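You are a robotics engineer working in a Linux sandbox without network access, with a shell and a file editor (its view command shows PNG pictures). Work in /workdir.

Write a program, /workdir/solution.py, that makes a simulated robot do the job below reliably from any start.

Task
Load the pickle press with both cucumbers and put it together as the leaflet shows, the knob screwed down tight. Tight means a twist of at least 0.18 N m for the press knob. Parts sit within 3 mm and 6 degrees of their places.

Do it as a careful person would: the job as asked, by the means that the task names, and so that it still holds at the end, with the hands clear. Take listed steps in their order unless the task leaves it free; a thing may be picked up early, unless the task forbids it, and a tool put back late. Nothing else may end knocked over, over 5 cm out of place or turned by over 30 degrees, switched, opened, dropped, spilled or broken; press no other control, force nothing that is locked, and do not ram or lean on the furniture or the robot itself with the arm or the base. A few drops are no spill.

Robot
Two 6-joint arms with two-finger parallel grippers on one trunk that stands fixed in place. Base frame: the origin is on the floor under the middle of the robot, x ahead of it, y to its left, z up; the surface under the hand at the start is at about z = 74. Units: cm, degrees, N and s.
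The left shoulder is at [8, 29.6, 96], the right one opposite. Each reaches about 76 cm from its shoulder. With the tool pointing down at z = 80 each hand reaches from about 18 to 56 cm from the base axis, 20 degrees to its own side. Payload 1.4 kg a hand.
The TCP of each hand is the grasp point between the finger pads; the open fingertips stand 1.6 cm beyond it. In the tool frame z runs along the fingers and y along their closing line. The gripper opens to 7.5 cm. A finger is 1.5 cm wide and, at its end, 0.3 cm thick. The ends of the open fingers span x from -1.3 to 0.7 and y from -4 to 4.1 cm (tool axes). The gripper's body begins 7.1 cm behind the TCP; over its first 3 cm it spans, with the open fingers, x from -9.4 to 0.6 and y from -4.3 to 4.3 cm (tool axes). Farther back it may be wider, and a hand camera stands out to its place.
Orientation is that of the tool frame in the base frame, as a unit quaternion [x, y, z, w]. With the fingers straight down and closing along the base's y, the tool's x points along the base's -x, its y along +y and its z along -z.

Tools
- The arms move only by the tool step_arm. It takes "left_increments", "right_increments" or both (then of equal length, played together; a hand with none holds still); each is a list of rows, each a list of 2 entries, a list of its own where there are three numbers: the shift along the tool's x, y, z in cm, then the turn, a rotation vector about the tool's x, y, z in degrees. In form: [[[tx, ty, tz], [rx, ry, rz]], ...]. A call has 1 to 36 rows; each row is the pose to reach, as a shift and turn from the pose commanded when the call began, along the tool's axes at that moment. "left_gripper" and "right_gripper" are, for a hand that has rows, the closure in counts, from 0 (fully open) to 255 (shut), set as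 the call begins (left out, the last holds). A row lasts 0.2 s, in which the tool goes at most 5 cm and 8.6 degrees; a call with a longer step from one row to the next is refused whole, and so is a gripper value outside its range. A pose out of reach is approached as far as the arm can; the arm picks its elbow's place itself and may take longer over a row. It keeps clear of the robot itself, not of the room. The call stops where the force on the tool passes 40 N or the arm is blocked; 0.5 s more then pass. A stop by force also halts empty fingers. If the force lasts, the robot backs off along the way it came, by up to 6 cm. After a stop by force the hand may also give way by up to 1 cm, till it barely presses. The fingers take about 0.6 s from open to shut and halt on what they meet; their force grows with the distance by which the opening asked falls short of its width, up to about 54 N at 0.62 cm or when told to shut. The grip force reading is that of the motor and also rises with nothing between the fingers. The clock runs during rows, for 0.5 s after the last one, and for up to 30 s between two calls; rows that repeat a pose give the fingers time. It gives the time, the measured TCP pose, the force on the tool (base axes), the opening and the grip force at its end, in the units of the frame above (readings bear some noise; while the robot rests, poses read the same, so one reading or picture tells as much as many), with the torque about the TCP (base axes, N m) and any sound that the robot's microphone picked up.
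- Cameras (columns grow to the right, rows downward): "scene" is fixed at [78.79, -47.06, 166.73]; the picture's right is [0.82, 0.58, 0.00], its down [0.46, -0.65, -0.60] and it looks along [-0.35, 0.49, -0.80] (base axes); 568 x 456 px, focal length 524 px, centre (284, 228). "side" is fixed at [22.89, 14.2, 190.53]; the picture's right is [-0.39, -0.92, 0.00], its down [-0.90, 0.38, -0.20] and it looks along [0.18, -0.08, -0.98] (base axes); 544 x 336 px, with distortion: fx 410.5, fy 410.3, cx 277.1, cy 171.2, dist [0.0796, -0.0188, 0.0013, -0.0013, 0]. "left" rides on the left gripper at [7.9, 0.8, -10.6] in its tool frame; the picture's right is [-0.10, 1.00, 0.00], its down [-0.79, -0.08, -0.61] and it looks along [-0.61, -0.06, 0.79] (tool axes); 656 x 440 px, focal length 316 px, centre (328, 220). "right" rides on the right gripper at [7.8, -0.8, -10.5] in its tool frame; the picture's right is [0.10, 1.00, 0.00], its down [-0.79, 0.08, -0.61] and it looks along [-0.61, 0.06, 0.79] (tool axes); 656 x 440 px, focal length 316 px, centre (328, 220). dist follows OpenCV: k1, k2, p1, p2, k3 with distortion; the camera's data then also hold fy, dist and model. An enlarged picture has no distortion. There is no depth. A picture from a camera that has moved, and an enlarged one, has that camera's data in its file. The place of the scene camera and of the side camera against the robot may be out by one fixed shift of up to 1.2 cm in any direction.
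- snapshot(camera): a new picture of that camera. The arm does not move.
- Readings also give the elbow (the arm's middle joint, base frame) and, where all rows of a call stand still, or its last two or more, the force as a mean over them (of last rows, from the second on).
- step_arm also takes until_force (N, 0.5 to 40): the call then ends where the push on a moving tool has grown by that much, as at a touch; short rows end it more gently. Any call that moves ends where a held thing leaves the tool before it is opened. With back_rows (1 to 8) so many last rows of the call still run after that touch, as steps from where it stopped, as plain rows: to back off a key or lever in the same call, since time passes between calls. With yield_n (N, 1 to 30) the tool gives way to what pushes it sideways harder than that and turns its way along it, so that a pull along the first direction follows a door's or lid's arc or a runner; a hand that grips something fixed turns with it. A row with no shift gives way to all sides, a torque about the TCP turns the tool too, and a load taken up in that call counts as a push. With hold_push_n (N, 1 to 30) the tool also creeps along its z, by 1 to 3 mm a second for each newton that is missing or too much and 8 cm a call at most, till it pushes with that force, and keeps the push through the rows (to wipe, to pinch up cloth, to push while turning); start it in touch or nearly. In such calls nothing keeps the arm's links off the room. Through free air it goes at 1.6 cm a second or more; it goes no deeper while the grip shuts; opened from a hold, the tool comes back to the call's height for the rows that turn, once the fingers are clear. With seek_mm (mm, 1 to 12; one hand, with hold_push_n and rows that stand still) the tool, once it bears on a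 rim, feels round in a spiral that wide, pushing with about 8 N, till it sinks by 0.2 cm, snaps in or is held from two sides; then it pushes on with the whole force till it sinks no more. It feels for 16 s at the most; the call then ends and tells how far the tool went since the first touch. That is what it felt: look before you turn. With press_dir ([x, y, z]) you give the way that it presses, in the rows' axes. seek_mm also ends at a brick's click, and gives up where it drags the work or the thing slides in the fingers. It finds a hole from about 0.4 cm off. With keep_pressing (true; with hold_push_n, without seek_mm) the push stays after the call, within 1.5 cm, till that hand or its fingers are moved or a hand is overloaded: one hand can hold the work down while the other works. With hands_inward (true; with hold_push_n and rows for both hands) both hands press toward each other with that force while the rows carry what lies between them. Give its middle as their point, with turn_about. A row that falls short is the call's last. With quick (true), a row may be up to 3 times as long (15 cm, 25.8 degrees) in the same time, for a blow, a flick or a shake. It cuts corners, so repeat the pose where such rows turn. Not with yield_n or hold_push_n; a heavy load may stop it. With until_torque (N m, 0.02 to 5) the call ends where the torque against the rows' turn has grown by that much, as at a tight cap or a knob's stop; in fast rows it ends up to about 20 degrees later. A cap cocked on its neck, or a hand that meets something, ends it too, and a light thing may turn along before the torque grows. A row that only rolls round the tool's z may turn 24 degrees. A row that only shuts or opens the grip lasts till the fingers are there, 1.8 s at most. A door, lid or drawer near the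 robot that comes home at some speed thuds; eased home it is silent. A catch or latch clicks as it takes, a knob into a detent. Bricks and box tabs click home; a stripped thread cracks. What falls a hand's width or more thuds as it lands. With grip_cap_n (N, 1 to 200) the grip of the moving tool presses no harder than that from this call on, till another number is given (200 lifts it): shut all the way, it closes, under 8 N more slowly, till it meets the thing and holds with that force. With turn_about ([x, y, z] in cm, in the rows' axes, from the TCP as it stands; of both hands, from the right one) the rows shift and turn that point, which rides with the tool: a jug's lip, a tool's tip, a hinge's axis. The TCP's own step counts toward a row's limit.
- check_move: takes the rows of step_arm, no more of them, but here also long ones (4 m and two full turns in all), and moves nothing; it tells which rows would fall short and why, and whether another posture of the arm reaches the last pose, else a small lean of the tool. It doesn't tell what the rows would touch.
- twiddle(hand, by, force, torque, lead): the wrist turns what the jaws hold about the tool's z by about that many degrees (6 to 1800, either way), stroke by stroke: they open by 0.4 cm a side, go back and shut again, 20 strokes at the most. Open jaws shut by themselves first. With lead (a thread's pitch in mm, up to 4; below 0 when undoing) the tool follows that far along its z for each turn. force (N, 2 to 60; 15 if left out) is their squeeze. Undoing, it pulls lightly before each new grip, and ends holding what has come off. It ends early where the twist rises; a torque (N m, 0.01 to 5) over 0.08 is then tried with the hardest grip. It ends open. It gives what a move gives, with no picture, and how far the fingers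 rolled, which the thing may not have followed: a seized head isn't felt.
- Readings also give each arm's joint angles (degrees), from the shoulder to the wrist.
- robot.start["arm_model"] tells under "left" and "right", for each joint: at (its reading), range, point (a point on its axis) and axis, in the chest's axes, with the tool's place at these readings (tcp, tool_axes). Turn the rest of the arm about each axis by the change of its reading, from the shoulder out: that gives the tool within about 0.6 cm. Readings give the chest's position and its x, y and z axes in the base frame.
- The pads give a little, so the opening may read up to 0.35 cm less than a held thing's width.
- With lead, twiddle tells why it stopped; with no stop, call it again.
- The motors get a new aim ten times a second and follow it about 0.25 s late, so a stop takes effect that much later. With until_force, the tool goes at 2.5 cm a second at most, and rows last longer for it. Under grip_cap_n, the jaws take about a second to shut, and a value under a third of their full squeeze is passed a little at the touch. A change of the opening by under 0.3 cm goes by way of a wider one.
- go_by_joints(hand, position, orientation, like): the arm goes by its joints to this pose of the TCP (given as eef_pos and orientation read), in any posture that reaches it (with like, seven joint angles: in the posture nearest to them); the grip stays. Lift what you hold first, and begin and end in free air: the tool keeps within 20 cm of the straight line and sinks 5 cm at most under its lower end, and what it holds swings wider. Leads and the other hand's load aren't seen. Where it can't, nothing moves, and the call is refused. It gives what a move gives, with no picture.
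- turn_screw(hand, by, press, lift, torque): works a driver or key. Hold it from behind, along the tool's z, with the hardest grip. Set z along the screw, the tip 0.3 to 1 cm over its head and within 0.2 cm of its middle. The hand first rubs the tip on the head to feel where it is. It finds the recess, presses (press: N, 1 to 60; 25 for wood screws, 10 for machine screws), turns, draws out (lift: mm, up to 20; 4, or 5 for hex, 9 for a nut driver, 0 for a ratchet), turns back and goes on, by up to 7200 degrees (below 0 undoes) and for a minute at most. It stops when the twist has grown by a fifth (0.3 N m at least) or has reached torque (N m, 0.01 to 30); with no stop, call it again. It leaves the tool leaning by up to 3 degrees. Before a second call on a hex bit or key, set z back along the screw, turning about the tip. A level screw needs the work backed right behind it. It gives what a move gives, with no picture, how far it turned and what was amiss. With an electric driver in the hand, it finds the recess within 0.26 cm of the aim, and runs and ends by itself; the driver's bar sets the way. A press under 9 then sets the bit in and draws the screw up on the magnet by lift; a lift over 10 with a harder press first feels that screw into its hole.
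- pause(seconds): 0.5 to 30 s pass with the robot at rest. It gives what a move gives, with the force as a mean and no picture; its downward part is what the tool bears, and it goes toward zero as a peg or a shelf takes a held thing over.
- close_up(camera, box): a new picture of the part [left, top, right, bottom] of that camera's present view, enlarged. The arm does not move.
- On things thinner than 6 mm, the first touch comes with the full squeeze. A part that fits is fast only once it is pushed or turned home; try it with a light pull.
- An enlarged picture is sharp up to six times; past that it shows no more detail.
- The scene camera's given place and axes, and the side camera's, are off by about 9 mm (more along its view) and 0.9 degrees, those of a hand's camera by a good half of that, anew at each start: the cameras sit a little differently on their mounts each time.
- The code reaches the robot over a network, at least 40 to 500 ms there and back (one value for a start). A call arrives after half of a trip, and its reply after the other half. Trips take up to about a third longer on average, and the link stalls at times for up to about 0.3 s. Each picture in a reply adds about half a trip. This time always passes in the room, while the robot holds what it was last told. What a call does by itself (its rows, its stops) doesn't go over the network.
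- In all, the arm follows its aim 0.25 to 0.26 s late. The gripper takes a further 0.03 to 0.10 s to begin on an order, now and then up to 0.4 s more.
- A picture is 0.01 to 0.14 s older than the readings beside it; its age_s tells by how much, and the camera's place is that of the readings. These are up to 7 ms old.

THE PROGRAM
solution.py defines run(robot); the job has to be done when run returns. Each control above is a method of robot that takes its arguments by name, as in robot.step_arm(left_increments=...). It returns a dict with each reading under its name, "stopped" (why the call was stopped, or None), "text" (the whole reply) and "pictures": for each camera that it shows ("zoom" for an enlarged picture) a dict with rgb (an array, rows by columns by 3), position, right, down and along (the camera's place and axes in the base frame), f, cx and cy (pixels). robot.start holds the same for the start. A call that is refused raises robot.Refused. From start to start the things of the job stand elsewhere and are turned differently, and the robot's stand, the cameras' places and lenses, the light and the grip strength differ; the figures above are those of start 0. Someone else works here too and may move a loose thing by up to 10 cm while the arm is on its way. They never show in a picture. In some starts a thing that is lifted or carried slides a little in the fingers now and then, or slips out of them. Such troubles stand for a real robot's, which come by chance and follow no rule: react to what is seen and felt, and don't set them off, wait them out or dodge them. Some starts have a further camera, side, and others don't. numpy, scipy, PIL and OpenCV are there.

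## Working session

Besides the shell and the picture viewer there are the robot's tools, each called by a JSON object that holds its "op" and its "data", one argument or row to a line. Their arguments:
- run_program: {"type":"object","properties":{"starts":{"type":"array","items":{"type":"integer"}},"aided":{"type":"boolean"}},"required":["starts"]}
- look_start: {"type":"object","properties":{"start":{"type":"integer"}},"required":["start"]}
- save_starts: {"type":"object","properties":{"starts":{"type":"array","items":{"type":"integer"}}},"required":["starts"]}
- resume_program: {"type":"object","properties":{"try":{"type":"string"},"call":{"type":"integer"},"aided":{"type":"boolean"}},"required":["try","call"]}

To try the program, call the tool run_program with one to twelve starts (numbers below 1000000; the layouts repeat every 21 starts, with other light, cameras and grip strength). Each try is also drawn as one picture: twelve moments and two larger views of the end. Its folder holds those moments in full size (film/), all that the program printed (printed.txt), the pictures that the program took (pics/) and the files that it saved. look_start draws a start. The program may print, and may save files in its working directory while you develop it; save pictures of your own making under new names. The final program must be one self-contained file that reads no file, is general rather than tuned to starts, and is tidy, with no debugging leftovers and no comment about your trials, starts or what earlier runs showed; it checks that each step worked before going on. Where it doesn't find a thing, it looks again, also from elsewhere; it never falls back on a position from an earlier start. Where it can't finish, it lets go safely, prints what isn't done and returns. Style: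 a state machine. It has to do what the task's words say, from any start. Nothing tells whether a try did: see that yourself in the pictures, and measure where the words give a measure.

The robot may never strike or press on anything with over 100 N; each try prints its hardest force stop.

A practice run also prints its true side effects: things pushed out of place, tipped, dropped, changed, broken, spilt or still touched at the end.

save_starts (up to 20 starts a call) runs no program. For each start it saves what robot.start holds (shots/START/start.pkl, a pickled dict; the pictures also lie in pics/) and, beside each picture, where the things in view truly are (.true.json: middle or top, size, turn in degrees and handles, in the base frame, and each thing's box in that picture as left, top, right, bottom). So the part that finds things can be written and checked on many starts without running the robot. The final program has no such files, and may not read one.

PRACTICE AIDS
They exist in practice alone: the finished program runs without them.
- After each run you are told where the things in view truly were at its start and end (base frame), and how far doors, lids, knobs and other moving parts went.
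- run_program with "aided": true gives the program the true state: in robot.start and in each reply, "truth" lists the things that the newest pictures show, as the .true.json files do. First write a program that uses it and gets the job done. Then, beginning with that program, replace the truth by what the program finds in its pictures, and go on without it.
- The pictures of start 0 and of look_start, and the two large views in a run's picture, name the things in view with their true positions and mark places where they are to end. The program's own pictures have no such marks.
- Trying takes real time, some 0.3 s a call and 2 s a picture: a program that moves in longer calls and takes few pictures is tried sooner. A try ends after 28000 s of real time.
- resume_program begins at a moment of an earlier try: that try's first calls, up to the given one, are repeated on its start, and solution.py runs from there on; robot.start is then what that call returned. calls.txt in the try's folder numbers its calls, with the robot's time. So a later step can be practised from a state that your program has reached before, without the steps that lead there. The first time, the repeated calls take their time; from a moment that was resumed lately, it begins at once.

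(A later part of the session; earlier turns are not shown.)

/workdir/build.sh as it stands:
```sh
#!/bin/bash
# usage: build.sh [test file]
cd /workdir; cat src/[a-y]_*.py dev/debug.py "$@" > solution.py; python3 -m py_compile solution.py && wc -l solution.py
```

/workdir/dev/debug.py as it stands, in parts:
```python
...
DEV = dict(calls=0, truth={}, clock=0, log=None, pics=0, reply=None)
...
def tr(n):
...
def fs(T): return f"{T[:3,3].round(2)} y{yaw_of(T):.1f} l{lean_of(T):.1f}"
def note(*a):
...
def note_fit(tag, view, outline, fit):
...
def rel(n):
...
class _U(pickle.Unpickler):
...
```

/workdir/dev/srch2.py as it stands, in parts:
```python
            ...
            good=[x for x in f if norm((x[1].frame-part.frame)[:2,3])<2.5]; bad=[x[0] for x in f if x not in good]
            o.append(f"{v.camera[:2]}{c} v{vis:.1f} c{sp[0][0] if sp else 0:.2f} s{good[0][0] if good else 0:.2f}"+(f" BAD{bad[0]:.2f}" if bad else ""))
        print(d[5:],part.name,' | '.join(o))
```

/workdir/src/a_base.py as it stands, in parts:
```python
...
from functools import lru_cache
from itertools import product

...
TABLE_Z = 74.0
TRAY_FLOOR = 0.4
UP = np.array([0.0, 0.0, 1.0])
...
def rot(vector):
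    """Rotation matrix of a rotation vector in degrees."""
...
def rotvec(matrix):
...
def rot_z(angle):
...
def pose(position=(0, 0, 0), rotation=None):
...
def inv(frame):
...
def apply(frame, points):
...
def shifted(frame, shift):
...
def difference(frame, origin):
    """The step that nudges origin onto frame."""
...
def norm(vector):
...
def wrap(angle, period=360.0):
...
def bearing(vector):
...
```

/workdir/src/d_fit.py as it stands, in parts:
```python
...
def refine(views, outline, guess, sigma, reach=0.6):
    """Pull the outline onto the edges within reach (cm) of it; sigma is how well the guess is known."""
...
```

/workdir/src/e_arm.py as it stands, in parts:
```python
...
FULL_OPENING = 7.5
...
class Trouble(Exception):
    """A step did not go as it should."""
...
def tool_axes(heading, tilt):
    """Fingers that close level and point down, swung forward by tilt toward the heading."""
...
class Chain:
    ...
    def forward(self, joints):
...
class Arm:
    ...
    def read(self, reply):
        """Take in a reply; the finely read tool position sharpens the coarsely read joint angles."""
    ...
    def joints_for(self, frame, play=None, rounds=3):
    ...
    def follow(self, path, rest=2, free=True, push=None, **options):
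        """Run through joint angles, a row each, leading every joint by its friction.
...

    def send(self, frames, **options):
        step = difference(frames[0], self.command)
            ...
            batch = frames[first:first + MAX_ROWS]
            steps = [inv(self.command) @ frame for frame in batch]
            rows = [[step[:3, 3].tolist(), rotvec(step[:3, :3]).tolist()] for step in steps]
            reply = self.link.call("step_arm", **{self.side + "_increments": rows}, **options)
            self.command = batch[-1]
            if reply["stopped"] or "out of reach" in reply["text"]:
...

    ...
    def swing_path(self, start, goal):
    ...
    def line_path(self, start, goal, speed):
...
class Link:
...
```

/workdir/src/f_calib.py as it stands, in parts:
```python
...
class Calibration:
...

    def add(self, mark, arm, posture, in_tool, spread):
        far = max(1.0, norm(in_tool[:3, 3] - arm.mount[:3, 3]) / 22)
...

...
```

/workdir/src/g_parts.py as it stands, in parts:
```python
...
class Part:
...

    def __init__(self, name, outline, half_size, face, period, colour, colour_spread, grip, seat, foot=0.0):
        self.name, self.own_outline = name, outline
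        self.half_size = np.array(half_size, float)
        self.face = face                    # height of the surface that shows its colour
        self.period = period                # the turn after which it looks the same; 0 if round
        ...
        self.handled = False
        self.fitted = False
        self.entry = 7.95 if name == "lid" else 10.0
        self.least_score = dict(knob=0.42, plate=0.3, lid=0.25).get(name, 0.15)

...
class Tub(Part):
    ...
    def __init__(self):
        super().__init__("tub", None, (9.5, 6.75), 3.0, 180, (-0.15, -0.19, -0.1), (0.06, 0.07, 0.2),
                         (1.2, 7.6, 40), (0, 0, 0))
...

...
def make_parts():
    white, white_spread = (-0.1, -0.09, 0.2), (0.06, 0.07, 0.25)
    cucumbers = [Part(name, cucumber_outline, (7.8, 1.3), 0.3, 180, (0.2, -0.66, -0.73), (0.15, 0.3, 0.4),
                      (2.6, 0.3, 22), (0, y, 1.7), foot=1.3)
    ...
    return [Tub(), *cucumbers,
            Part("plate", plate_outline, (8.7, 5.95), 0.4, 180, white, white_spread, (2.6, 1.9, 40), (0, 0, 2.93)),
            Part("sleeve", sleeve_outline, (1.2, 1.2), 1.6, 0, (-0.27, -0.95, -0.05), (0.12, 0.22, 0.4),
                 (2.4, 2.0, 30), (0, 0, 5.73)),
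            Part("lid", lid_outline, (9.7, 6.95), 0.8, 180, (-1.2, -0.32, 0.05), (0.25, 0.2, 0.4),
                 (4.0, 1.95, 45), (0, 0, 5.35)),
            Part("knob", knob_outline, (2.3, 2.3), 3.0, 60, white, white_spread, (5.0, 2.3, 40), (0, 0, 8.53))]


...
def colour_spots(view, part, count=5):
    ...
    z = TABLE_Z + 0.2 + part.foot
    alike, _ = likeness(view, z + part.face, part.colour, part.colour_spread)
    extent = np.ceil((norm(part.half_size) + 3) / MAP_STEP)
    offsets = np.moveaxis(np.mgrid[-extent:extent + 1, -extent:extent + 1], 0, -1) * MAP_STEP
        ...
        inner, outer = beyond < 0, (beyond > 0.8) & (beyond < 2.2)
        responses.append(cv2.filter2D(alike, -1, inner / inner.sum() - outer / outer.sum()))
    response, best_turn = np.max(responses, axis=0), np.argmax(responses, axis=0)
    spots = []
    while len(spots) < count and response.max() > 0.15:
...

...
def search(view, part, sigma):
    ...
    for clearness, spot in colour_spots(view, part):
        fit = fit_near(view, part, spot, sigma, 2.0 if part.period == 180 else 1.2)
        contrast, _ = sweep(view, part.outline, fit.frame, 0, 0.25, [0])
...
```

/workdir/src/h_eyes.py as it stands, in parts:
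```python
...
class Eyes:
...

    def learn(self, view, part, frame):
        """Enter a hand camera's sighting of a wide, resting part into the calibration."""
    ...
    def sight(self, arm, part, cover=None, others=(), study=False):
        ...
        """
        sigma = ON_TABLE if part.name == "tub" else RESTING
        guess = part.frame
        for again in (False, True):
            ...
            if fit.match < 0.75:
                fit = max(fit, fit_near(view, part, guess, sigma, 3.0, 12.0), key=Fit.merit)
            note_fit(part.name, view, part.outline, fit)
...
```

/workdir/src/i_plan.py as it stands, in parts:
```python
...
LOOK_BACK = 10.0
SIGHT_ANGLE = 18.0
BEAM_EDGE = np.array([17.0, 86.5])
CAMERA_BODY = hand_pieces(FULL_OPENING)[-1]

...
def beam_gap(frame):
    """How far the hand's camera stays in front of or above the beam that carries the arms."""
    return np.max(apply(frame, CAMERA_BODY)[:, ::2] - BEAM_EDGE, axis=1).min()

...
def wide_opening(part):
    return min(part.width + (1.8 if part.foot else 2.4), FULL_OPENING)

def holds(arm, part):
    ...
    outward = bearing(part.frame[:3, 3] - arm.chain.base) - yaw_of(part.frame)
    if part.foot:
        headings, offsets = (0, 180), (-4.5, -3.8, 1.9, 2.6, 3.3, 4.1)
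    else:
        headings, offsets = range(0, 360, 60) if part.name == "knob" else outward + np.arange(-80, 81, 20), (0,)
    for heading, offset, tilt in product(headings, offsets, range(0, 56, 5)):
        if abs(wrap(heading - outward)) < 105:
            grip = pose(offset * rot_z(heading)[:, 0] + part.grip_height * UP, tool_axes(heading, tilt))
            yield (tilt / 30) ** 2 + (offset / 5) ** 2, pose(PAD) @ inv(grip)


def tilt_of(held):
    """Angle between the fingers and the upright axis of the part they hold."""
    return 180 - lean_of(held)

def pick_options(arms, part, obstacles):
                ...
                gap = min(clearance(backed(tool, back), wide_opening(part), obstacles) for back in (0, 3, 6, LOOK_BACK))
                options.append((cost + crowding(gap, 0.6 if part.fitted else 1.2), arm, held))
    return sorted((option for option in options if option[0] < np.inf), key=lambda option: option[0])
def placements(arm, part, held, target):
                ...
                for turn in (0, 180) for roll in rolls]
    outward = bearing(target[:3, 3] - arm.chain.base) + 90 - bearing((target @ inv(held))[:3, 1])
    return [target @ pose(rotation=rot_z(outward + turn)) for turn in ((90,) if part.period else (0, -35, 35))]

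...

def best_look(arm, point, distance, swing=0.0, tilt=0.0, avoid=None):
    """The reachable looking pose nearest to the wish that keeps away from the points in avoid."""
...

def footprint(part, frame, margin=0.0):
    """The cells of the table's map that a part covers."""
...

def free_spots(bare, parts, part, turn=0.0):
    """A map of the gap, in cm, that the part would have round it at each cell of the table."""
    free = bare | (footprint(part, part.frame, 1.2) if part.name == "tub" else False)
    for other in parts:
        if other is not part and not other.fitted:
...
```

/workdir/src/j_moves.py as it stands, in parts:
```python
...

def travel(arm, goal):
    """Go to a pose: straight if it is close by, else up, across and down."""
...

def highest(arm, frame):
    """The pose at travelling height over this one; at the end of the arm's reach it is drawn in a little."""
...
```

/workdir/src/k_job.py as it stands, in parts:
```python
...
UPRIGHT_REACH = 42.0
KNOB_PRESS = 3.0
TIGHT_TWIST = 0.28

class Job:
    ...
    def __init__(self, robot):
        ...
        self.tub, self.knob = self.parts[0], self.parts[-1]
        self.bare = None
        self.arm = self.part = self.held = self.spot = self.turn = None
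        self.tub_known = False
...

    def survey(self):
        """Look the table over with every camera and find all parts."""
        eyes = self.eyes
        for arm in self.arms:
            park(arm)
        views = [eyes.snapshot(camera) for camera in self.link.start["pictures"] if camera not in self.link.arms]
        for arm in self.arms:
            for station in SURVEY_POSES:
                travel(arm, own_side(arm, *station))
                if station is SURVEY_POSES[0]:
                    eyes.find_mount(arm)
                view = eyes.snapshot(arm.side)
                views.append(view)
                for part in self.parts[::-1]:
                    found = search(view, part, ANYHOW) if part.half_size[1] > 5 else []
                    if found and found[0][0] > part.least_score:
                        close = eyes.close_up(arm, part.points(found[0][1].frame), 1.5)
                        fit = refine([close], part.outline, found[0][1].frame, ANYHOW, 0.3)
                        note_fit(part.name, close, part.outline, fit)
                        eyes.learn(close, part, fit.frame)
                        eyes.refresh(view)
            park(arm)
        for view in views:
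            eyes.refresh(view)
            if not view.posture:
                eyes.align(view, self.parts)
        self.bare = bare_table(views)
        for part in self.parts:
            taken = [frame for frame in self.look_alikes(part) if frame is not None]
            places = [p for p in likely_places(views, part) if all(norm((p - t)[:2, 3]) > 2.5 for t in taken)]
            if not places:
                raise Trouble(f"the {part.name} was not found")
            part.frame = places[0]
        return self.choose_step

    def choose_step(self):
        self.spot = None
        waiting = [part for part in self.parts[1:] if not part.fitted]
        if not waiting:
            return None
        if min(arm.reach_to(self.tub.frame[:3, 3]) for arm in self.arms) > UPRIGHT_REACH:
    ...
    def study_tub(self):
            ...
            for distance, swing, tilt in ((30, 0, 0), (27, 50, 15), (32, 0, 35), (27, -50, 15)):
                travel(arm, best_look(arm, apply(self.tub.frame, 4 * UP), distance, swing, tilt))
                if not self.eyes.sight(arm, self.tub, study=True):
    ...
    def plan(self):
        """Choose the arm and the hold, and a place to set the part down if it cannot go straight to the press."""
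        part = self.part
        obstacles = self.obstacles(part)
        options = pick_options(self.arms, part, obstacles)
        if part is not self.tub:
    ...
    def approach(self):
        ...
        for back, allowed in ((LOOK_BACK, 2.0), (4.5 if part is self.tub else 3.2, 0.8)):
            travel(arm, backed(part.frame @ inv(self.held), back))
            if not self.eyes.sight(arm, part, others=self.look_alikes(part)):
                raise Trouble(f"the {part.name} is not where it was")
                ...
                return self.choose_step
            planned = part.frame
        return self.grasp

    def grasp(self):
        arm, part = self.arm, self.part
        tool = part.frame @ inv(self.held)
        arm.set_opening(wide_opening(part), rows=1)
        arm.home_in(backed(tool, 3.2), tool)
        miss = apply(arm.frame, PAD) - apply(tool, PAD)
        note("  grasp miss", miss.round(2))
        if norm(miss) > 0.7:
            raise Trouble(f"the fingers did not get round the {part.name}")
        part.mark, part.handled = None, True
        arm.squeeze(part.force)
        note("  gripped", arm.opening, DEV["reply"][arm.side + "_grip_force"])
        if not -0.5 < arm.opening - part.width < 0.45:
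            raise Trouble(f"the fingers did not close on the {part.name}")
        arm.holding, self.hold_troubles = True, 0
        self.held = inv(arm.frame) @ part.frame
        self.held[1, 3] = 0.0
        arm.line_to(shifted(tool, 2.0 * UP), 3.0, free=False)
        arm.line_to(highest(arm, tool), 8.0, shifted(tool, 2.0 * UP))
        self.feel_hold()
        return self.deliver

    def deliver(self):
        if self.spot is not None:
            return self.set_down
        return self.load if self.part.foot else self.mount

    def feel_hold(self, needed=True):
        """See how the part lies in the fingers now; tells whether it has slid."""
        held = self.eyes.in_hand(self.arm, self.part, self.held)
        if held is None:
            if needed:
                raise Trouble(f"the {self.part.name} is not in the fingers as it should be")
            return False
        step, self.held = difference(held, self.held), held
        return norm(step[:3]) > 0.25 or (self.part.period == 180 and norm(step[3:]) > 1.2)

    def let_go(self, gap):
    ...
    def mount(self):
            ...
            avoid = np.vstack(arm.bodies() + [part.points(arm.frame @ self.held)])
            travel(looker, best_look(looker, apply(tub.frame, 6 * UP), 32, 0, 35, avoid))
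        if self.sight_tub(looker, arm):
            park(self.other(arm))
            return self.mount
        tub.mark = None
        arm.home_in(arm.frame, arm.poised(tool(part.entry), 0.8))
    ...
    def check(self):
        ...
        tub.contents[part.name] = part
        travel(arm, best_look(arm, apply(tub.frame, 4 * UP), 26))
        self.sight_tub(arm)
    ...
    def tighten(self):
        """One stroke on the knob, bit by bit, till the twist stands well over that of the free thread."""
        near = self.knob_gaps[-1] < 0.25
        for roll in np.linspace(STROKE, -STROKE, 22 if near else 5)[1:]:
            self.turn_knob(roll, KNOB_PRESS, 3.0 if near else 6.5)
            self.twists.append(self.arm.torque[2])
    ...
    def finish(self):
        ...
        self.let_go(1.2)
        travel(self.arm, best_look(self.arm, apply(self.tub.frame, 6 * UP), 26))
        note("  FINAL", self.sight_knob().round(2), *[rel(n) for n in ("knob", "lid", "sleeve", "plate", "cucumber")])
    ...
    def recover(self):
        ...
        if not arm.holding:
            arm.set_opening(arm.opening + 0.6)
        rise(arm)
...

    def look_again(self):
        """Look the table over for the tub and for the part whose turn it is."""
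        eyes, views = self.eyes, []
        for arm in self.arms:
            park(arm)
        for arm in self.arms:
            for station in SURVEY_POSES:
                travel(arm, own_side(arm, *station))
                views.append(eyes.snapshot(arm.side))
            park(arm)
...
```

View /workdir/tmp/m.png

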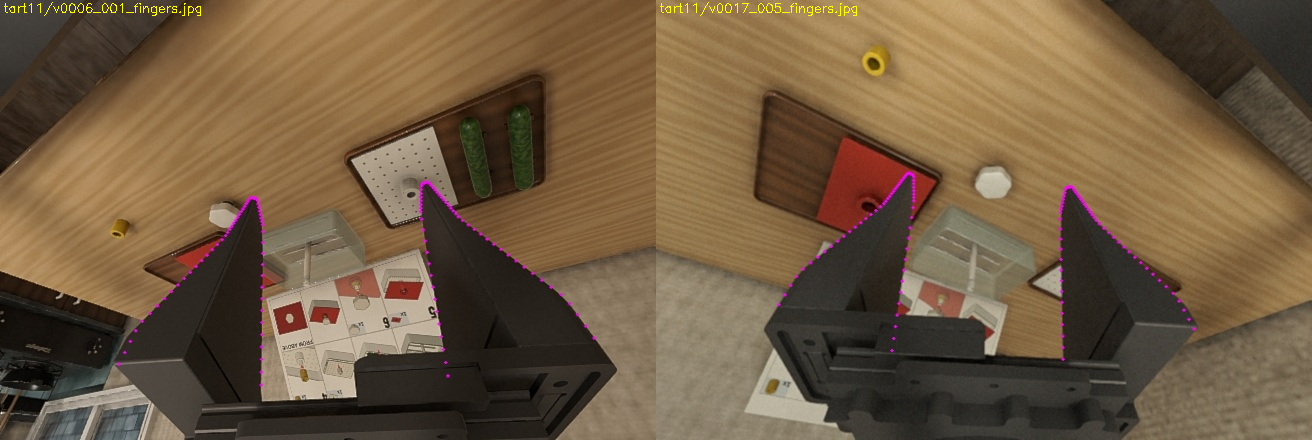

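```bash
cd /workdir && python3 - <<'E'
p='src/g_parts.py'; s=open(p).read()
s=s.replace("half_size, face, period","half_size, faces, period")
s=s.replace("self.face = face                    # height of the surface that shows its colour","self.faces = faces                  # heights at which all of its footprint shows its colour")
s=s.replace("(9.5, 6.75), 3.0, 180","(9.5, 6.75), (0.3, 5.7), 180").replace("(7.8, 1.3), 0.3, 180","(7.8, 1.3), [0.3], 180").replace("(8.7, 5.95), 0.4, 180","(8.7, 5.95), [0.4], 180")
s=s.replace("(1.2, 1.2), 1.6, 0","(1.2, 1.2), [1.6], 0").replace("(9.7, 6.95), 0.8, 180","(9.7, 6.95), [0.8], 180").replace("(2.3, 2.3), 3.0, 60","(2.3, 2.3), [3.0], 60").replace("(0.3, 5.7), 180","[0.3, 5.7], 180")
s=s.replace('''    alike, _ = likeness(view, z + part.face, part.colour, part.colour_spread)
''','''    alike, shown = np.min([likeness(view, z + face, part.colour, part.colour_spread) for face in part.faces], axis=0)
''')
s=s.replace('''        responses.append(cv2.filter2D(alike, -1, inner / inner.sum() - outer / outer.sum()))
''','''        responses.append(cv2.filter2D(alike, -1, inner / inner.sum() - outer / outer.sum())
                         / (0.4 + 0.6 * cv2.filter2D(shown, -1, inner / inner.sum())))
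''')
s=s.replace("fit_near(view, part, spot, sigma, 2.0 if part.period == 180 else 1.2)","fit_near(view, part, spot, sigma, 2.4 if part.period == 180 else 1.2, 12.0)")
open(p,'w').write(s)
E
time ./py dev/srch2.py tub runs/023_start[46] runs/025_*
```

```text
Traceback (most recent call last):
  File "/workdir/dev/srch2.py", line 14, in <module>
    sp=[(cl,s) for cl,s in colour_spots(v,part) if norm((s-part.frame)[:2,3])<4]
                           ~~~~~~~~~~~~^^^^^^^^
  File "/workdir/src/g_parts.py", line 104, in colour_spots
    alike, shown = np.min([likeness(view, z + face, part.colour, part.colour_spread) for face in part.faces], axis=0)
                                                                                                 ^^^^^^^^^^
AttributeError: 'Tub' object has no attribute 'faces'. Did you mean: 'face'?

real	0m0.455s
user	0m0.593s
sys	0m0.048s
```

```bash
cd /workdir && cat >> dev/lib.py <<'E'
def loadstate(f):
    DEV['robot']='R'
    job=_U(open(f,'rb')).load()[0]
    for old, new in zip(job.parts, make_parts()):
        for k, v in vars(new).items():
            if k not in ("frame", "mark", "handled", "fitted", "contents") or not hasattr(old, k): setattr(old, k, v)
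    return job
E
time ./py dev/srch2.py tub runs/023_start[46] runs/025_*
```

```text
023_start4 tub sc3 v1.0 c0.60 s0.30 | si4 v1.0 c0.65 s0.44 | le7 v1.0 c0.50 s0.21 | le10 v0.7 c0.44 s0.19 | le13 v1.0 c0.41 s0.23 | ri19 v0.9 c0.39 s0.10 | ri22 v0.5 c0.22 s0.03 | ri26 v0.8 c0.36 s0.09
023_start6 tub si4 v1.0 c0.75 s0.45 | le7 v0.9 c0.61 s0.36 | le12 v0.7 c0.52 s0.21 | le16 v1.0 c0.54 s0.31 | ri23 v0.7 c0.35 s0.00 | ri27 v1.0 c0.49 s0.22
025_start11 tub si4 v1.0 c0.65 s0.22 | le7 v0.9 c0.44 s0.12 | le13 v0.8 c0.37 s0.11 | ri18 v1.0 c0.00 s0.00 | ri20 v0.9 c0.00 s0.00 | ri22 v1.0 c0.00 s0.00
025_start2 tub sc2 v1.0 c0.56 s0.27 | si3 v1.0 c0.75 s0.51 | le6 v0.9 c0.63 s0.36 | le11 v0.9 c0.59 s0.34 | le15 v1.0 c0.52 s0.29 | ri24 v0.9 c0.51 s0.20
025_start3 tub sc3 v1.0 c0.66 s0.27 | si4 v1.0 c0.68 s0.38 | le7 v1.0 c0.53 s0.27 | le11 v0.9 c0.59 s0.27 | le13 v1.0 c0.45 s0.28 | ri18 v0.6 c0.34 s0.06 | ri21 v0.7 c0.29 s0.07
025_start5 tub sc3 v1.0 c0.58 s0.27 | si4 v1.0 c0.76 s0.53 | le7 v1.0 c0.64 s0.38 | le12 v0.5 c0.40 s0.11 | le15 v0.9 c0.50 s0.22 | ri22 v0.9 c0.41 s0.18 | ri25 v0.9 c0.50 s0.16
025_start7 tub sc2 v1.0 c0.67 s0.45 | si3 v1.0 c0.67 s0.40 | le6 v0.9 c0.47 s0.17 | le10 v0.9 c0.61 s0.24 | le12 v1.0 c0.42 s0.24 | ri20 v0.8 c0.26 s0.07
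025_start9 tub si4 v1.0 c0.73 s0.43 | le7 v0.9 c0.65 s0.37 | le12 v0.6 c0.41 s0.14 | le15 v0.9 c0.53 s0.32 | ri22 v0.8 c0.28 s0.07 | ri26 v0.9 c0.43 s0.15
real	0m40.831s
user	0m40.707s
sys	0m0.308s
```

```bash
cd /workdir && sed -i 's/dict(knob=0.42, plate=0.3, lid=0.25)/dict(tub=0.08, knob=0.42, plate=0.3, lid=0.25)/' src/g_parts.py; sed -i 's/o.append(f"{v.camera\[:2\]}{c} v{vis:.1f} c{sp\[0\]\[0\] if sp else 0:.2f} s{good/o.append(f"{v.camera[:2]} {good/; s/. | ..join(o)/" ".join(o)/' dev/srch2.py; time ./py dev/srch2.py plate,lid,knob,sleeve runs/023_start[46] runs/025_start[23579] | sort -k2,2 -s
cat > dev/t6.py <<'E'

def run(robot):
    link = Link(robot)
    for arm in link.arms.values(): park(arm)
    def ok(arm, T):
        rows = [inv(arm.command) @ F for F in (raised(T, 94), T)]
        r = link.call("check_move", **{arm.side + "_increments": [[s[:3, 3].tolist(), rotvec(s[:3, :3]).tolist()] for s in rows]})
        return r
    arm = link.arms["right"]
    print({k: v for k, v in ok(arm, pose([40, 0, 77], tool_axes(40, 0))).items() if k != "truth"}, {k: v for k, v in ok(arm, pose([24, 0, 77], tool_axes(56, 0))).items() if k != "truth"})
    for y in (8, 0, -8, -16):
        for z in (77, 83):
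            for roll, tilt in ((0, 0), (-40, 0), (0, 20)):
                lo, hi, why = 18, 44, ""
                for _ in range(5):
                    x = (lo + hi) / 2
                    T = pose([x, y, z], tool_axes(bearing([x - 6, y + 30]) + roll, tilt))
                    t = ok(arm, T)["text"]
                    if "row" in t and "short by" in t: lo, why = x, "body" if "body" in t else t[:90]
                    else: hi, G = x, T
                c = apply(G, CAMERA_BODY)
                print(y, z, roll, tilt, "x", round(hi, 1), "gap", round(beam_gap(G), 1), c[c[:, 0].argmin()].round(1), why)
E
./build.sh dev/t6.py
```

```text
023_start4 knob sc 0.69 si 0.70 BAD0.40 le 0.62 le 0.65 ri 0.75 ri 0.62 ri 0.74
023_start6 knob si 0.79 BAD0.28 le 0.41 le 0.46 ri 0.78 ri 0.86
025_start2 knob sc 0.61 BAD0.19 si 0.69 BAD0.35 le 0.43 le 0.36 ri 0.82 ri 0.85
025_start3 knob sc 0.77 BAD0.15 si 0.77 BAD0.29 le 0.67 le 0.55 ri 0.78 ri 0.64 ri 0.31
025_start5 knob sc 0.78 si 0.73 BAD0.32 le 0.60 le 0.47 ri 0.76 ri 0.74 ri 0.67
025_start7 knob sc 0.49 si 0.79 BAD0.30 le 0.44 ri 0.73 ri 0.83
025_start9 knob si 0.79 BAD0.30 le 0.61 le 0.61 ri 0.75 BAD0.28 ri 0.80 ri 0.73
023_start4 lid sc 0.48 si 0.45 le 0.00 le 0.25 ri 0.45 ri 0.38 ri 0.34
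023_start6 lid si 0.43 le 0.46 le 0.29 le 0.35 ri 0.51 ri 0.32 ri 0.23
025_start2 lid sc 0.56 si 0.44 le 0.28 le 0.27 ri 0.55 ri 0.47 ri 0.46
025_start3 lid sc 0.58 si 0.37 le 0.13 le 0.10 ri 0.36 ri 0.63 ri 0.38
025_start5 lid sc 0.55 si 0.45 le 0.44 le 0.29 le 0.33 ri 0.42 ri 0.39 ri 0.33
025_start7 lid sc 0.58 si 0.38 le 0.23 le 0.12 ri 0.53 ri 0.47 ri 0.47
025_start9 lid si 0.46 le 0.43 le 0.32 le 0.39 ri 0.54 ri 0.27 ri 0.37
023_start4 plate sc 0.23 si 0.81 le 0.71 le 0.72 ri 0.84
023_start6 plate si 0.85 BAD0.17 le 0.76 le 0.84 ri 0.42 ri 0.65 BAD0.07
025_start2 plate sc 0.57 si 0.72 le 0.66 le 0.59 ri 0.48
025_start3 plate sc 0.85 si 0.89 le 0.48 le 0.53 BAD0.06 ri 0.29 ri 0.76
025_start5 plate sc 0.58 BAD0.06 si 0.71 le 0.46 le 0.63 ri 0.58 ri 0.62
025_start7 plate sc 0.81 si 0.91 le 0.57 le 0.45 ri 0.24 ri 0.62
025_start9 plate si 0.54 le 0.54 le 0.58 ri 0.39
023_start4 sleeve sc 0.00 si 0.00 le 0.17 le 0.00 ri 0.18 ri 0.22
023_start6 sleeve si 0.00 le 0.30 le 0.26 ri 0.26 ri 0.25
025_start2 sleeve sc 0.29 si 0.18
025_start3 sleeve sc 0.21 si 0.00 le 0.21 ri 0.21 ri 0.21
025_start5 sleeve sc 0.23 si 0.18 le 0.00 le 0.23 le 0.00 ri 0.17
025_start7 sleeve sc 0.14 si 0.00 le 0.19 le 0.21 le 0.09 ri 0.18 ri 0.23
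025_start9 sleeve si 0.00 le 0.17 ri 0.20 ri 0.23 ri 0.17
1987 solution.py
real	1m42.428s
user	1m41.944s
sys	0m0.651s
```

{"op": "run_program", "data": {
  "starts": [2],
  "aided": true
}}

```text
start 2: the program crashed; ended at 4 s after 8 calls; force stops 0; side effects: none; picture: runs/026_start2/film.png
truly, at the start (base frame, cm): pickle tub middle [46.3, 19.4, 79.0], turned 4.0 degrees; cucumber middle [53.8, 53.6, 75.7], turned -13.0 degrees; cucumber middle [51.4, 48.4, 75.7], turned -13.0 degrees; press plate middle [49.6, 38.5, 75.8], turned -13.0 degrees; press sleeve middle [67.8, -20.0, 75.4], turned 2.0 degrees; press lid middle [51.5, -5.5, 75.5], turned 0.0 degrees; press knob middle [48.8, -27.2, 75.6], turned 110.0 degrees; cucumber tray middle [51.0, 44.3, 74.6], turned -103.0 degrees; oak tray middle [51.5, -10.1, 74.6], turned -90.0 degrees
truly, at the end (base frame, cm): pickle tub middle [46.3, 19.4, 79.0], turned 4.0 degrees; cucumber middle [53.8, 53.6, 75.7], turned -13.0 degrees; cucumber middle [51.4, 48.4, 75.7], turned -13.0 degrees; press plate middle [49.6, 38.5, 75.8], turned -13.0 degrees; press sleeve middle [67.8, -20.0, 75.4], turned 2.0 degrees; press lid middle [51.5, -5.5, 75.5], turned 0.0 degrees; press knob middle [48.8, -27.2, 75.6], turned 110.0 degrees; cucumber tray middle [51.0, 44.3, 74.6], turned -103.0 degrees
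{'stopped': None, 'text': 'right hand would fall short: row 1 (row 1: joint 4 at its end (1 is at the shoulder); short by 3.3 cm and 3.0 degrees; another posture of the arm reaches the last pose)', 'right hand would fall short': 'row 1 (row 1: joint 4 at its end (1 is at the shoulder); short by 3.3 cm and 3.0 degrees; another posture of the arm reaches the last pose)', 'pictures': {}} {'stopped': None, 'text': 'every row is in reach', 'every row is in reach': '', 'pictures': {}}
Traceback (most recent call last):
  File "solution.py", line 1986, in run
    c = apply(G, CAMERA_BODY)
              ^
UnboundLocalError: cannot access local variable 'G' where it is not associated with a value
```

```bash
cd /workdir && tail -14 runs/025_start2/notes.txt | cut -c1-200; cat > dev/g1.py <<'E'
exec(open('/workdir/dev/lib.py').read())
j=loadstate(sorted(glob.glob('runs/025_start2/s*_set_down.pkl'))[-1]); a=j.arm
c,turn=best_placement(a,j.part,j.held,j.spot,j.obstacles(j.part)); T=j.spot@turn@inv(j.held)
print(a.errors.round(1)); q=a.joints_for(T); F=a.chain.forward(q)
print(c,fs(T),tilt_of(j.held),q.round(),fs(F),beam_gap(F),apply(F,CAMERA_BODY).round(1))
E
./py dev/g1.py
```

```text
302 627s   fit knob [ 47.3  -27.68  73.99] y-10.0 l0.1 m1.00 v1.00 [0.03 0.02 0.05 0.41 0.47 0.38]
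302 627s   sight knob [ 47.3  -27.68  73.99] y-10.0 l0.0 truth [([48.8, -27.2, 75.6], 110.0, 0, 74.0)]
304 630s   fit knob [ 47.32 -27.78  73.94] y-10.2 l0.1 m1.00 v1.00 [0.03 0.02 0.03 0.38 0.42 0.39]
304 630s   sight knob [ 47.32 -27.78  73.94] y-10.2 l0.0 truth [([48.8, -27.2, 75.6], 110.0, 0, 74.0)]
304 630s STATE grasp knob right
307 635s   grasp miss [ 0.01  0.18 -0.06]
308 638s   gripped 4.86 35.4
311 642s   fit held knob [ 47.21 -27.81  87.33] y-10.6 l2.4 m0.97 v0.68 [0.05 0.02 0.05 0.66 0.75 0.54]
311 642s   in hand [-0.09 -0.02  0.09 -0.51  0.67 -0.07] truth [([48.8, -27.4, 88.8], 110.0, 2, 87.0)]
311 642s STATE deliver knob right
311 642s STATE set_down knob right
313 652s STOP None ["right hand out of reach, approached as far as the arm can: row 4 (row 4: the arm would meet the robot's body; short by 1.3 cm and 0.0 degrees)"]
315 654s   regained True
315 654s TROUBLE the right arm stopped short (out of reach)
[-0.3  0.3  0.2  2.8 -0.8 -5.9  0.   0.1  0.1  0.2  0.   0.  -0.1 -0.   0.  -0.  -0.1 -0.   0.1 -0.1 -0.4 -0.1 -1.5 -0.   0.   0.   0.  -0.   0.  -0.2]
0.49874208414192345 [25.18 -0.4  76.81] y-33.0 l179.1 0.8852005618022076 [ 64.  34. 110.  33.  88. -77.] [25.23  1.18 77.55] y-38.5 l176.2 7.095122539001881 [[24.1  0.6 89.2]
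 [24.1  0.5 90.5]
 [30.8 -6.7 87. ]
 [31.9 -7.6 88.8]
 [30.4 -6.6 90.4]
 [24.7  1.4 89.3]
 [24.7  1.3 90.6]
 [33.5 -3.4 87.2]
 [34.5 -4.3 89. ]
 [33.1 -3.3 90.6]]
```

```bash
cd /workdir && grep -h -E "dipped|lowered|on thread|CHECK [pls][^e]" runs/025_start[25]/notes.txt | cut -c1-140
```

```text
198 416s   dipped [ 0.14  0.   10.23] y-0.1 l0.6 ['[ 0.09 -0.11 10.3 ] y0.0 l0.0 t1'] [([46.3, 19.4, 79.0], 4.0, 0, 74.0)]
200 418s   lowered 0 [0.05 0.02 8.92] y0.2 l0.1 ['[ 0.09 -0.11  9.  ] y0.0 l0.0 t0'] [([46.3, 19.4, 79.0], 4.0, 0, 74.0)]
202 424s   lowered 0 [0.06 0.07 2.83] y-0.0 l0.4 ['[ 0.1  -0.01  3.  ] y0.0 l0.0 t0'] [([46.3, 19.4, 79.0], 4.0, 0, 74.0)]
210 440s   CHECK plate [ 0.13 -0.01  2.88] y-0.1 l0.0 ['[ 0.1  -0.01  2.9 ] y0.0 l0.0 t0']
252 533s   dipped [-0.05  0.08  9.9 ] y128.1 l0.4 ['[-0.11 -0.09  9.8 ] y127.0 l0.0 t0'] [([46.3, 19.4, 79.0], 4.0, 0, 74.0)]
254 535s   lowered 0 [0.07 0.02 8.68] y128.0 l0.2 ['[0.  0.  8.6] y127.0 l0.0 t0'] [([46.3, 19.4, 79.0], 4.0, 0, 74.0)]
256 539s   lowered 0 [0.05 0.04 5.8 ] y128.0 l0.0 ['[0.  0.  5.8] y127.0 l0.0 t0'] [([46.3, 19.4, 79.0], 4.0, 0, 74.0)]
263 547s   CHECK sleeve [ 0.01 -0.03  5.88] y0.0 l0.0 ['[0.  0.  5.8] y127.0 l0.0 t0']
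286 596s   dipped [-0.15  0.08  7.53] y-0.1 l0.9 ['[-0.21 -0.19  7.4 ] y0.0 l0.0 t1'] [([46.3, 19.4, 79.0], 4.0, 0, 74.0)]
288 598s   lowered 0 [-0.01  0.11  6.55] y0.2 l0.5 ['[0.  0.  6.5] y1.0 l0.0 t0'] [([46.3, 19.4, 79.0], 4.0, 0, 74.0)]
290 601s   lowered 0 [0.03 0.07 5.28] y0.2 l0.3 ['[0.  0.  5.4] y1.0 l0.0 t0'] [([46.3, 19.4, 79.0], 4.0, 0, 74.0)]
298 617s   CHECK lid [0.01 0.01 5.37] y-0.0 l0.0 ['[-0.01 -0.1   5.4 ] y0.0 l0.0 t0']
166 335s   dipped [-0.05  0.03  9.82] y0.2 l0.4 ['[-0.1   0.03  9.8 ] y0.0 l0.0 t1'] [([40.0, 20.8, 79.0], 18.0, 0, 74.0)]
168 337s   lowered 0 [0.08 0.05 8.53] y0.2 l0.1 ['[0.  0.  8.6] y0.0 l0.0 t0'] [([40.0, 20.8, 79.0], 18.0, 0, 74.0)]
170 343s   lowered 0 [ 0.01 -0.06  2.87] y-0.0 l0.1 ['[-0.03 -0.1   3.  ] y0.0 l0.0 t0'] [([40.0, 20.8, 79.0], 18.0, 0, 74.0)]
178 358s   CHECK plate [-0.05 -0.06  2.93] y-0.1 l0.0 ['[-0.03 -0.1   2.9 ] y0.0 l0.0 t0']
199 392s   dipped [-0.13  0.09  9.42] y-7.9 l0.5 ['[-0.03 -0.1   9.4 ] y53.0 l0.0 t0'] [([40.0, 20.8, 79.0], 18.0, 0, 74.0)]
201 394s   lowered 0 [-0.11  0.16  8.38] y-7.9 l0.5 ['[-0.1   0.03  8.4 ] y53.0 l0.0 t0'] [([40.0, 20.8, 79.0], 18.0, 0, 74.0)]
203 398s   lowered 0 [-0.01  0.16  5.65] y-7.9 l0.7 ['[0.  0.  5.7] y52.0 l0.0 t1'] [([40.0, 20.8, 79.0], 18.0, 0, 74.0)]
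210 406s   CHECK sleeve [-0.05  0.02  5.86] y-0.0 l0.0 ['[0.  0.  5.7] y52.0 l0.0 t0']
230 443s   dipped [-0.09 -0.02  7.68] y0.2 l0.5 ['[-0.13 -0.06  7.7 ] y0.0 l0.0 t0'] [([40.0, 20.8, 79.0], 18.0, 0, 74.0)]
232 445s   lowered 0 [-0.09 -0.    6.62] y0.1 l0.2 ['[-0.13 -0.06  6.7 ] y0.0 l0.0 t0'] [([40.0, 20.8, 79.0], 18.0, 0, 74.0)]
234 447s   lowered 0 [ 0.06 -0.01  5.29] y-0.1 l0.2 ['[-0.03 -0.1   5.4 ] y0.0 l0.0 t0'] [([40.0, 20.8, 79.0], 18.0, 0, 74.0)]
242 463s   CHECK lid [ 0.01 -0.01  5.34] y0.2 l0.0 ['[-0.03 -0.1   5.4 ] y0.0 l0.0 t0']
284 555s   dipped [-0.02  0.04  9.56] y-63.9 l0.6 ['[0.  0.  9.6] y56.0 l0.0 t0'] [([40.0, 20.8, 79.1], 18.0, 0, 74.0)]
285 557s   on thread [ 0.04 -0.02  9.45] y-63.9 l0.5 ['[0.  0.  9.6] y56.0 l0.0 t0'] [([40.0, 20.8, 79.0], 18.0, 0, 74.0)]
```

```bash
cd /workdir && python3 - <<'E'
def sub(p,*pairs):
    s=open(p).read()
    for a,b in pairs:
        assert a in s,(p,a)
        s=s.replace(a,b)
    open(p,'w').write(s)
def cut(p,a,b,new):
    s=open(p).read(); i=s.index(a); j=s.index(b,i); open(p,'w').write(s[:i]+new+s[j:])
open('dev/ed.py','w').write('''def sub(p,*pairs):
    p='/workdir/src/'+p+'.py' if '/' not in p else p
    s=open(p).read()
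    for a,b in pairs:
        assert a in s,(p,a)
        s=s.replace(a,b)
    open(p,'w').write(s)
def cut(p,a,b,new):
    p='/workdir/src/'+p+'.py' if '/' not in p else p
    s=open(p).read(); i=s.index(a); j=s.index(b,i) if b else len(s); open(p,'w').write(s[:i]+new+s[j:])
''')
exec(open('dev/ed.py').read())
sub('g_parts',('dict(tub=0.08, knob=0.42, plate=0.3, lid=0.25)','dict(tub=0.08, sleeve=0.08, knob=0.42, plate=0.28, lid=0.2)'),
 ('        self.fitted = False\n','        self.fitted = False\n        self.in_tub = False\n'))
sub('i_plan',('CAMERA_BODY = hand_pieces(FULL_OPENING)[-1]','HAND_CORNERS = np.vstack(hand_pieces(FULL_OPENING))'),
 ('apply(frame, CAMERA_BODY)','apply(frame, HAND_CORNERS)'),("How far the hand's camera stays","How far the hand stays"),
 ('return min(part.width + (1.8 if part.foot else 2.4), FULL_OPENING)','return min(part.width + (2.4 if not part.foot else 1.0 if part.in_tub else 1.8), FULL_OPENING)'),
 ('0.6 if part.fitted else 1.2','0.6 if part.in_tub else 1.2'),
 ("((90,) if part.period else (0, -35, 35))","((90,) if on_post else (0, -35, 35))"),
 ("    outward = bearing(target[:3, 3] - arm.chain.base) + 90","    on_post = part.name == \"knob\" and target[2, 3] > TABLE_Z + 5\n    outward = bearing(target[:3, 3] - arm.chain.base) + 90"))
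cut('i_plan','    if part.foot:\n        headings','def tilt_of','''    if part.foot:
        headings, offsets = (0, 180), (-5.2, -4.5, 1.9, 2.6, 3.1, 3.9, 4.7, 5.4)
    else:
        headings, offsets = range(0, 360, 60) if part.name == "knob" else outward + np.arange(-80, 81, 20), (0,)
    leans = (0, -7, 7) if part.foot and part.in_tub else (0,)
    for heading, offset, tilt, lean in product(headings, offsets, range(0, 56, 5), leans):
        on_chock = part.foot and not part.handled and abs(abs(offset - 0.55 + tilt / 70) - CHOCK_PLACE) < 1.1
        if abs(wrap(heading - outward)) < 105 and not on_chock:
            grip = pose(offset * rot_z(heading)[:, 0] + part.grip_height * UP, tool_axes(heading, tilt))
            yield (tilt / 30) ** 2 + (offset / 6) ** 2, pose(PAD) @ inv(pose(rotation=rot([lean, 0, 0])) @ grip)


''')
sub('i_plan',('SIGHT_ANGLE = 18.0\n','SIGHT_ANGLE = 18.0\nCHOCK_PLACE = 3.9    # how far from a cucumber\'s middle the tray\'s chocks stand beside it\n'))
cut('i_plan','def best_look','def footprint','''def looks(arm, point, distance, swing, tilt):
    """Reachable poses from which to look at the point, those nearest to the wish first."""
    outward, options = bearing(point - arm.chain.base), []
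    for more, turn, lean in product((0, 6, 12, 20, 30), (0, -20, 20, -40, 40, -60, 60), range(0, 51, 10)):
        frame = looking_pose(arm, point, distance + more, outward + swing + turn, lean)
        if frame[2, 3] > TRAVEL_Z - 1:
            options.append((more / 8 + (turn / 50) ** 2 + ((lean - tilt) / 15) ** 2 + strain(arm, frame), frame))
    return [frame for cost, frame in sorted(options, key=lambda option: option[0]) if cost < np.inf]


''')
cut('j_moves','def travel','def highest','''def route(arm, goal):
    """The rows to a pose: straight if it is close by, else up, across and down."""
    start = arm.frame
    step = difference(goal, start)
    if norm(step[:2]) < 3.0 and norm(step[3:]) < 12.0:
        return arm.line_path(start, goal, 8.0)
    up, over = (highest(arm, end) for end in (start, goal))
    path = arm.line_path(start, up, 9.0) if up[2, 3] > start[2, 3] + 0.5 else []
    path += arm.swing_path(path[-1] if path else arm.joints, arm.joints_for(over))
    if over[2, 3] > goal[2, 3] + 0.05:
        path += arm.line_path(over, goal, 7.0)
    return path


def travel(arm, goal):
    arm.follow(route(arm, goal))


def look_at(arm, point, distance, swing=0.0, tilt=0.0, avoid=None):
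    """Bring the arm's camera to see the point, with the hand well away from the points in avoid."""
    frames = (frame for frame in looks(arm, point, distance, swing, tilt)
              if avoid is None or clearance(frame, FULL_OPENING, avoid) > 7)
    for frame in islice(frames, 12):
        path = route(arm, frame)
        if arm.can_follow(path):
            arm.follow(path)
            return
    raise Trouble(f"the {arm.side} hand has nowhere to look from")


''')
sub('a_base',('import product','import islice, product'))
sub('e_arm',('''            steps = [inv(self.command) @ frame for frame in batch]
            rows = [[step[:3, 3].tolist(), rotvec(step[:3, :3]).tolist()] for step in steps]
            reply = self.link.call("step_arm", **{self.side + "_increments": rows}, **options)
''','''            reply = self.link.call("step_arm", **self.rows(batch), **options)
'''),('''    def send(self''','''    def rows(self, frames):
        steps = [inv(self.command) @ frame for frame in frames]
        return {self.side + "_increments": [[step[:3, 3].tolist(), rotvec(step[:3, :3]).tolist()] for step in steps]}

    def can_follow(self, path):
        """Whether the path keeps clear of the robot itself."""
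        frames = [self.chain.forward(joints) for joints in path[::-(len(path) // 12 + 1)][::-1]]
        return "fall short" not in self.link.call("check_move", **self.rows(frames))["text"]

    def send(self'''))
sub('h_eyes',('''    def learn(self''','''    def survey(self, arm, parts):
        """A picture of the table from the arm's camera; the wide parts in it calibrate the arm.

        As long as nothing is known of the arm, its wrist may be pitched by several degrees either way.
        """
        if arm.mount is arm.given_mount:
            self.find_mount(arm)
        view = self.snapshot(arm.side)
        parts = [part for part in parts[::-1] if part.half_size[1] > 5]

        def spot(part, pitch):
            arm.errors[3] = pitch
            self.refresh(view)
            return next(iter(search(view, part, ANYHOW)), (0, None))

        if not self.calibration.count(arm):
            scores = {pitch: sum(spot(part, pitch)[0] for part in parts) for pitch in (0, -4, 4)}
            arm.errors[3] = max(scores, key=scores.get)
        for part in parts:
            score, fit = spot(part, arm.errors[3])
            if score > part.least_score:
                close = self.close_up(arm, part.points(fit.frame), 1.5)
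                fit = refine([close], part.outline, fit.frame, ANYHOW, 0.3)
                note_fit(part.name, close, part.outline, fit)
                self.learn(close, part, fit.frame)
        return view

    def learn(self'''),
('''        sigma = ON_TABLE if part.name == "tub" else RESTING
''','''        sigma = ON_TABLE if part.name == "tub" or part.foot else RESTING
'''),
('fit_near(view, part, guess, sigma, 3.0, 12.0)','fit_near(view, part, guess, 2 * RESTING, 3.0, 12.0)'))
sub('f_calib',('''    def add(self''','''    def count(self, arm):
        return sum(sighting[1] is arm for sighting in self.sightings)

    def add(self'''))
cut('k_job','    def survey','    def choose_step','''    def survey(self):
        """Look the table over, from further stations if need be, till the arms are calibrated and all is found."""
        eyes, first = self.eyes, self.bare is None
        fixed = {camera: picture for camera, picture in self.link.start["pictures"].items()
                 if camera not in self.link.arms}
        views = [] if self.troubles else [eyes.view_of(*entry) for entry in fixed.items()]
        for stations in (SURVEY_POSES, FURTHER_POSES):
            for arm in self.arms:
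                park(self.other(arm))
                for station in stations:
                    travel(arm, own_side(arm, *station))
                    views.append(eyes.survey(arm, self.parts) if first else eyes.snapshot(arm.side))
            if self.troubles or stations is FURTHER_POSES:
                park(self.arms[-1])
                views += [eyes.snapshot(camera) for camera in fixed]
            for view in views:
                eyes.refresh(view)
                if first and not view.posture:
                    eyes.align(view, self.parts)
            missing = [part for part in self.wanted if not self.locate(part, views)]
            if not missing and (stations is FURTHER_POSES or min(map(eyes.calibration.count, self.arms)) > 2):
                if first:
                    self.bare = bare_table(views) | footprint(self.tub, self.tub.frame, 1.2)
                return self.choose_step
        raise Trouble(f"the {missing[0].name} was not found")

    def locate(self, part, views):
        """Put the part at the place where the views show it best; tells whether they do."""
        taken = [frame for frame in self.look_alikes(part) if frame is not None]
        places = [p for p in likely_places(views, part) if all(norm((p - t)[:2, 3]) > 2.5 for t in taken)]
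        if places:
            part.frame = places[0]
        return bool(places)

    def settle(self, part):
        """A cucumber's height shows badly in pictures, so take it from what it lies on."""
        part.in_tub = part is not self.tub and np.all(np.abs((inv(self.tub.frame) @ part.frame)[:2, 3]) < self.tub.half_size)
        if part.foot:
            on_table = part.handled and not part.in_tub and self.bare[footprint(part, part.frame)].mean() > 0.7
            part.frame[2, 3] = TABLE_Z + part.foot + (0 if on_table else TRAY_FLOOR)

''')
sub('i_plan',('''    free = bare | (footprint(part, part.frame, 1.2) if part.name == "tub" else False)
''',''),('def free_spots(bare,','def free_spots(free,'))
sub('k_job',("        self.bare = None\n","        self.wanted, self.bare = self.parts, None\n"),
("travel(arm, best_look(arm, apply(self.tub.frame, 4 * UP), distance, swing, tilt))","look_at(arm, apply(self.tub.frame, 4 * UP), distance, swing, tilt)"),
("travel(arm, best_look(arm, apply(tub.frame, 4 * UP), 26))","look_at(arm, apply(tub.frame, 4 * UP), 26)"),
("travel(self.arm, best_look(self.arm, apply(self.tub.frame, 6 * UP), 26))","look_at(self.arm, apply(self.tub.frame, 6 * UP), 26)"),
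('''        part = self.part
        self.arm, self.held''','''        part = self.part
        self.settle(part)
        self.arm, self.held'''),
('''            travel(arm, backed(part.frame @ inv(self.held), back))
''','''            tool = backed(part.frame @ inv(self.held), back)
            if clearance(tool, FULL_OPENING, self.obstacles(part)) < 0.8:
                arm.set_opening(wide_opening(part))
            travel(arm, tool) if back == LOOK_BACK else arm.line_to(tool, 6.0)
'''),
('''            planned = part.frame
        return self.grasp''','''            self.settle(part)
            planned = part.frame
        return self.grasp'''),
('''            travel(looker, best_look(looker, apply(tub.frame, 6 * UP), 32, 0, 35, avoid))
        if self.sight_tub(looker, arm):
            park(self.other(arm))
            return self.mount
''','''            look_at(looker, apply(tub.frame, 7 * UP), 32, 0, 35, avoid)
        before = tub.frame
        moved = self.sight_tub(looker, arm)
        if looker is not arm:
            seen = self.eyes.in_hand(looker, part, inv(looker.frame) @ arm.frame @ self.held)
            note("  RELATIVE", part.name, "old", fs(inv(before) @ arm.frame @ self.held), "new", fs(inv(tub.frame) @ arm.frame @ self.held), "both", seen is not None and fs(inv(tub.frame) @ looker.frame @ seen), rel(part.name))
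        park(self.other(arm))
        if moved:
            return self.mount
'''),
("self.turn_knob(roll, KNOB_PRESS, 3.0 if near else 6.5)","self.turn_knob(roll, 8.0 if near else 3.0, 3.0 if near else 6.5)"),
("KNOB_PRESS = 3.0\n",""),("self.knob_gaps[-1] < 0.25","self.knob_gaps[-1] < 0.15"))
cut('k_job','    def grasp','    def deliver','''    def grasp(self):
        """Close the fingers on the part; aim anew if they miss, and higher if they close on something beside it."""
        arm, part = self.arm, self.part
        tool = aim = part.frame @ inv(self.held)
        for attempt in range(3):
            arm.set_opening(wide_opening(part))
            if attempt:
                arm.line_to(backed(aim, 3.2), free=False)
            arm.home_in(backed(aim, 3.2), aim)
            miss = apply(arm.frame, PAD) - apply(tool, PAD)
            note("  grasp miss", miss.round(2))
            if norm(miss) > 1.1:
                break
            if norm(miss) > 0.4 + 0.15 * attempt:
                aim = shifted(aim, -0.6 * miss)
                continue
            arm.squeeze(part.force)
            note("  gripped", arm.opening, DEV["reply"][arm.side + "_grip_force"])
            if arm.opening < part.width - 0.5:
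                break
            if arm.opening < part.width + 0.45:
                return self.lift
            tool, aim = shifted(tool, 0.25 * UP), shifted(aim, 0.25 * UP)
        raise Trouble(f"the fingers did not close on the {part.name}")

    def lift(self):
        arm, part = self.arm, self.part
        part.mark, part.handled = None, True
        arm.holding, self.hold_troubles = True, 0
        self.held = inv(arm.frame) @ part.frame
        self.held[1, 3] = 0.0
        rise(arm)
        self.feel_hold()
        return self.deliver

''')
sub('k_job',('''        step, self.held = difference(held, self.held), held
        return norm(step[:3]) > 0.25 or (self.part.period == 180 and norm(step[3:]) > 1.2)
''','''        step = difference(held, self.held) / (2 if self.part.foot else 1)
        slid = norm(step[:3]) > 0.25 or (self.part.period == 180 and norm(step[3:]) > 1.2)
        if slid or not self.part.foot:
            self.held = held
        if slid: note("  SLID", step.round(2))
        return slid
'''),("arm.set_opening(arm.opening + 0.6)","arm.set_opening(max(arm.opening, min(arm.opening + 1.2, wide_opening(self.part))))"))
cut('k_job','    def look_again','def run(robot)','''    def look_again(self):
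        note("LOOK AGAIN", self.part.name, tr(self.part.name.split()[-1]))
        self.wanted = [self.part] + ([] if self.tub.contents else [self.tub])
        for part in self.wanted:
            part.mark = None
        return self.survey


''')
E
./build.sh; time ./py dev/pl.py 3 2>&1 | cut -c1-200 | head -12
```

```text
2033 solution.py
0 | first l t25 c3.7 o5.0 l4 g0.26 | secon l t30 c4.0 o-4.4 l7 g0.33 3.4
1 | tub l t25 c0.7 | first l t10 c1.2 o3.1 l4 g0.44 | secon l t20 c3.5 o5.2 l4 g0.25 3.5
2 | first l t20 c3.7 o5.2 l4 g0.25 | secon l t30 c3.9 o-4.4 l7 g0.33 3.5
3 | tub l t20 c0.5 | first l t20 c3.6 o5.2 l4 g0.25 | secon l t25 c3.9 o5.0 l4 g0.26 3.5
4 | tub l t30 c1.1 | first l t5 c1.1 o2.6 l4 g0.46 | secon l t10 c3.2 o3.1 l4 g0.44 3.5
5 | first l t5 c1.2 o2.6 l4 g0.46 | secon l t25 c3.8 o5.0 l4 g0.26 2.9
6 | first l t10 c1.1 o3.1 l4 g0.44 | secon l t25 c3.7 o5.0 l4 g0.26 2.3
7 | tub l t15 c0.3 | first l t25 c3.8 o5.0 l7 g0.27 | secon l t25 c3.7 o5.0 l4 g0.26 2.5
8 | first l t5 c0.8 o2.6 l4 g0.46 | secon l t5 c1.0 o2.6 l4 g0.46 2.2
9 | tub l t5 c0.1 | first l t25 c3.9 o5.0 l4 g0.26 | secon l t30 c4.5 o-4.4 l7 g0.33 2.2
10 | tub l t25 c0.7 | first l t10 c1.3 o3.1 l4 g0.44 | secon l t20 c3.6 o5.2 l4 g0.25 2.3
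11 | tub r t35 c1.5 | first l t25 c3.8 o5.0 l4 g0.26 | secon l t25 c4.0 o5.0 l4 g0.26 2.1
real	0m55.591s
user	0m55.591s
sys	0m0.116s
```

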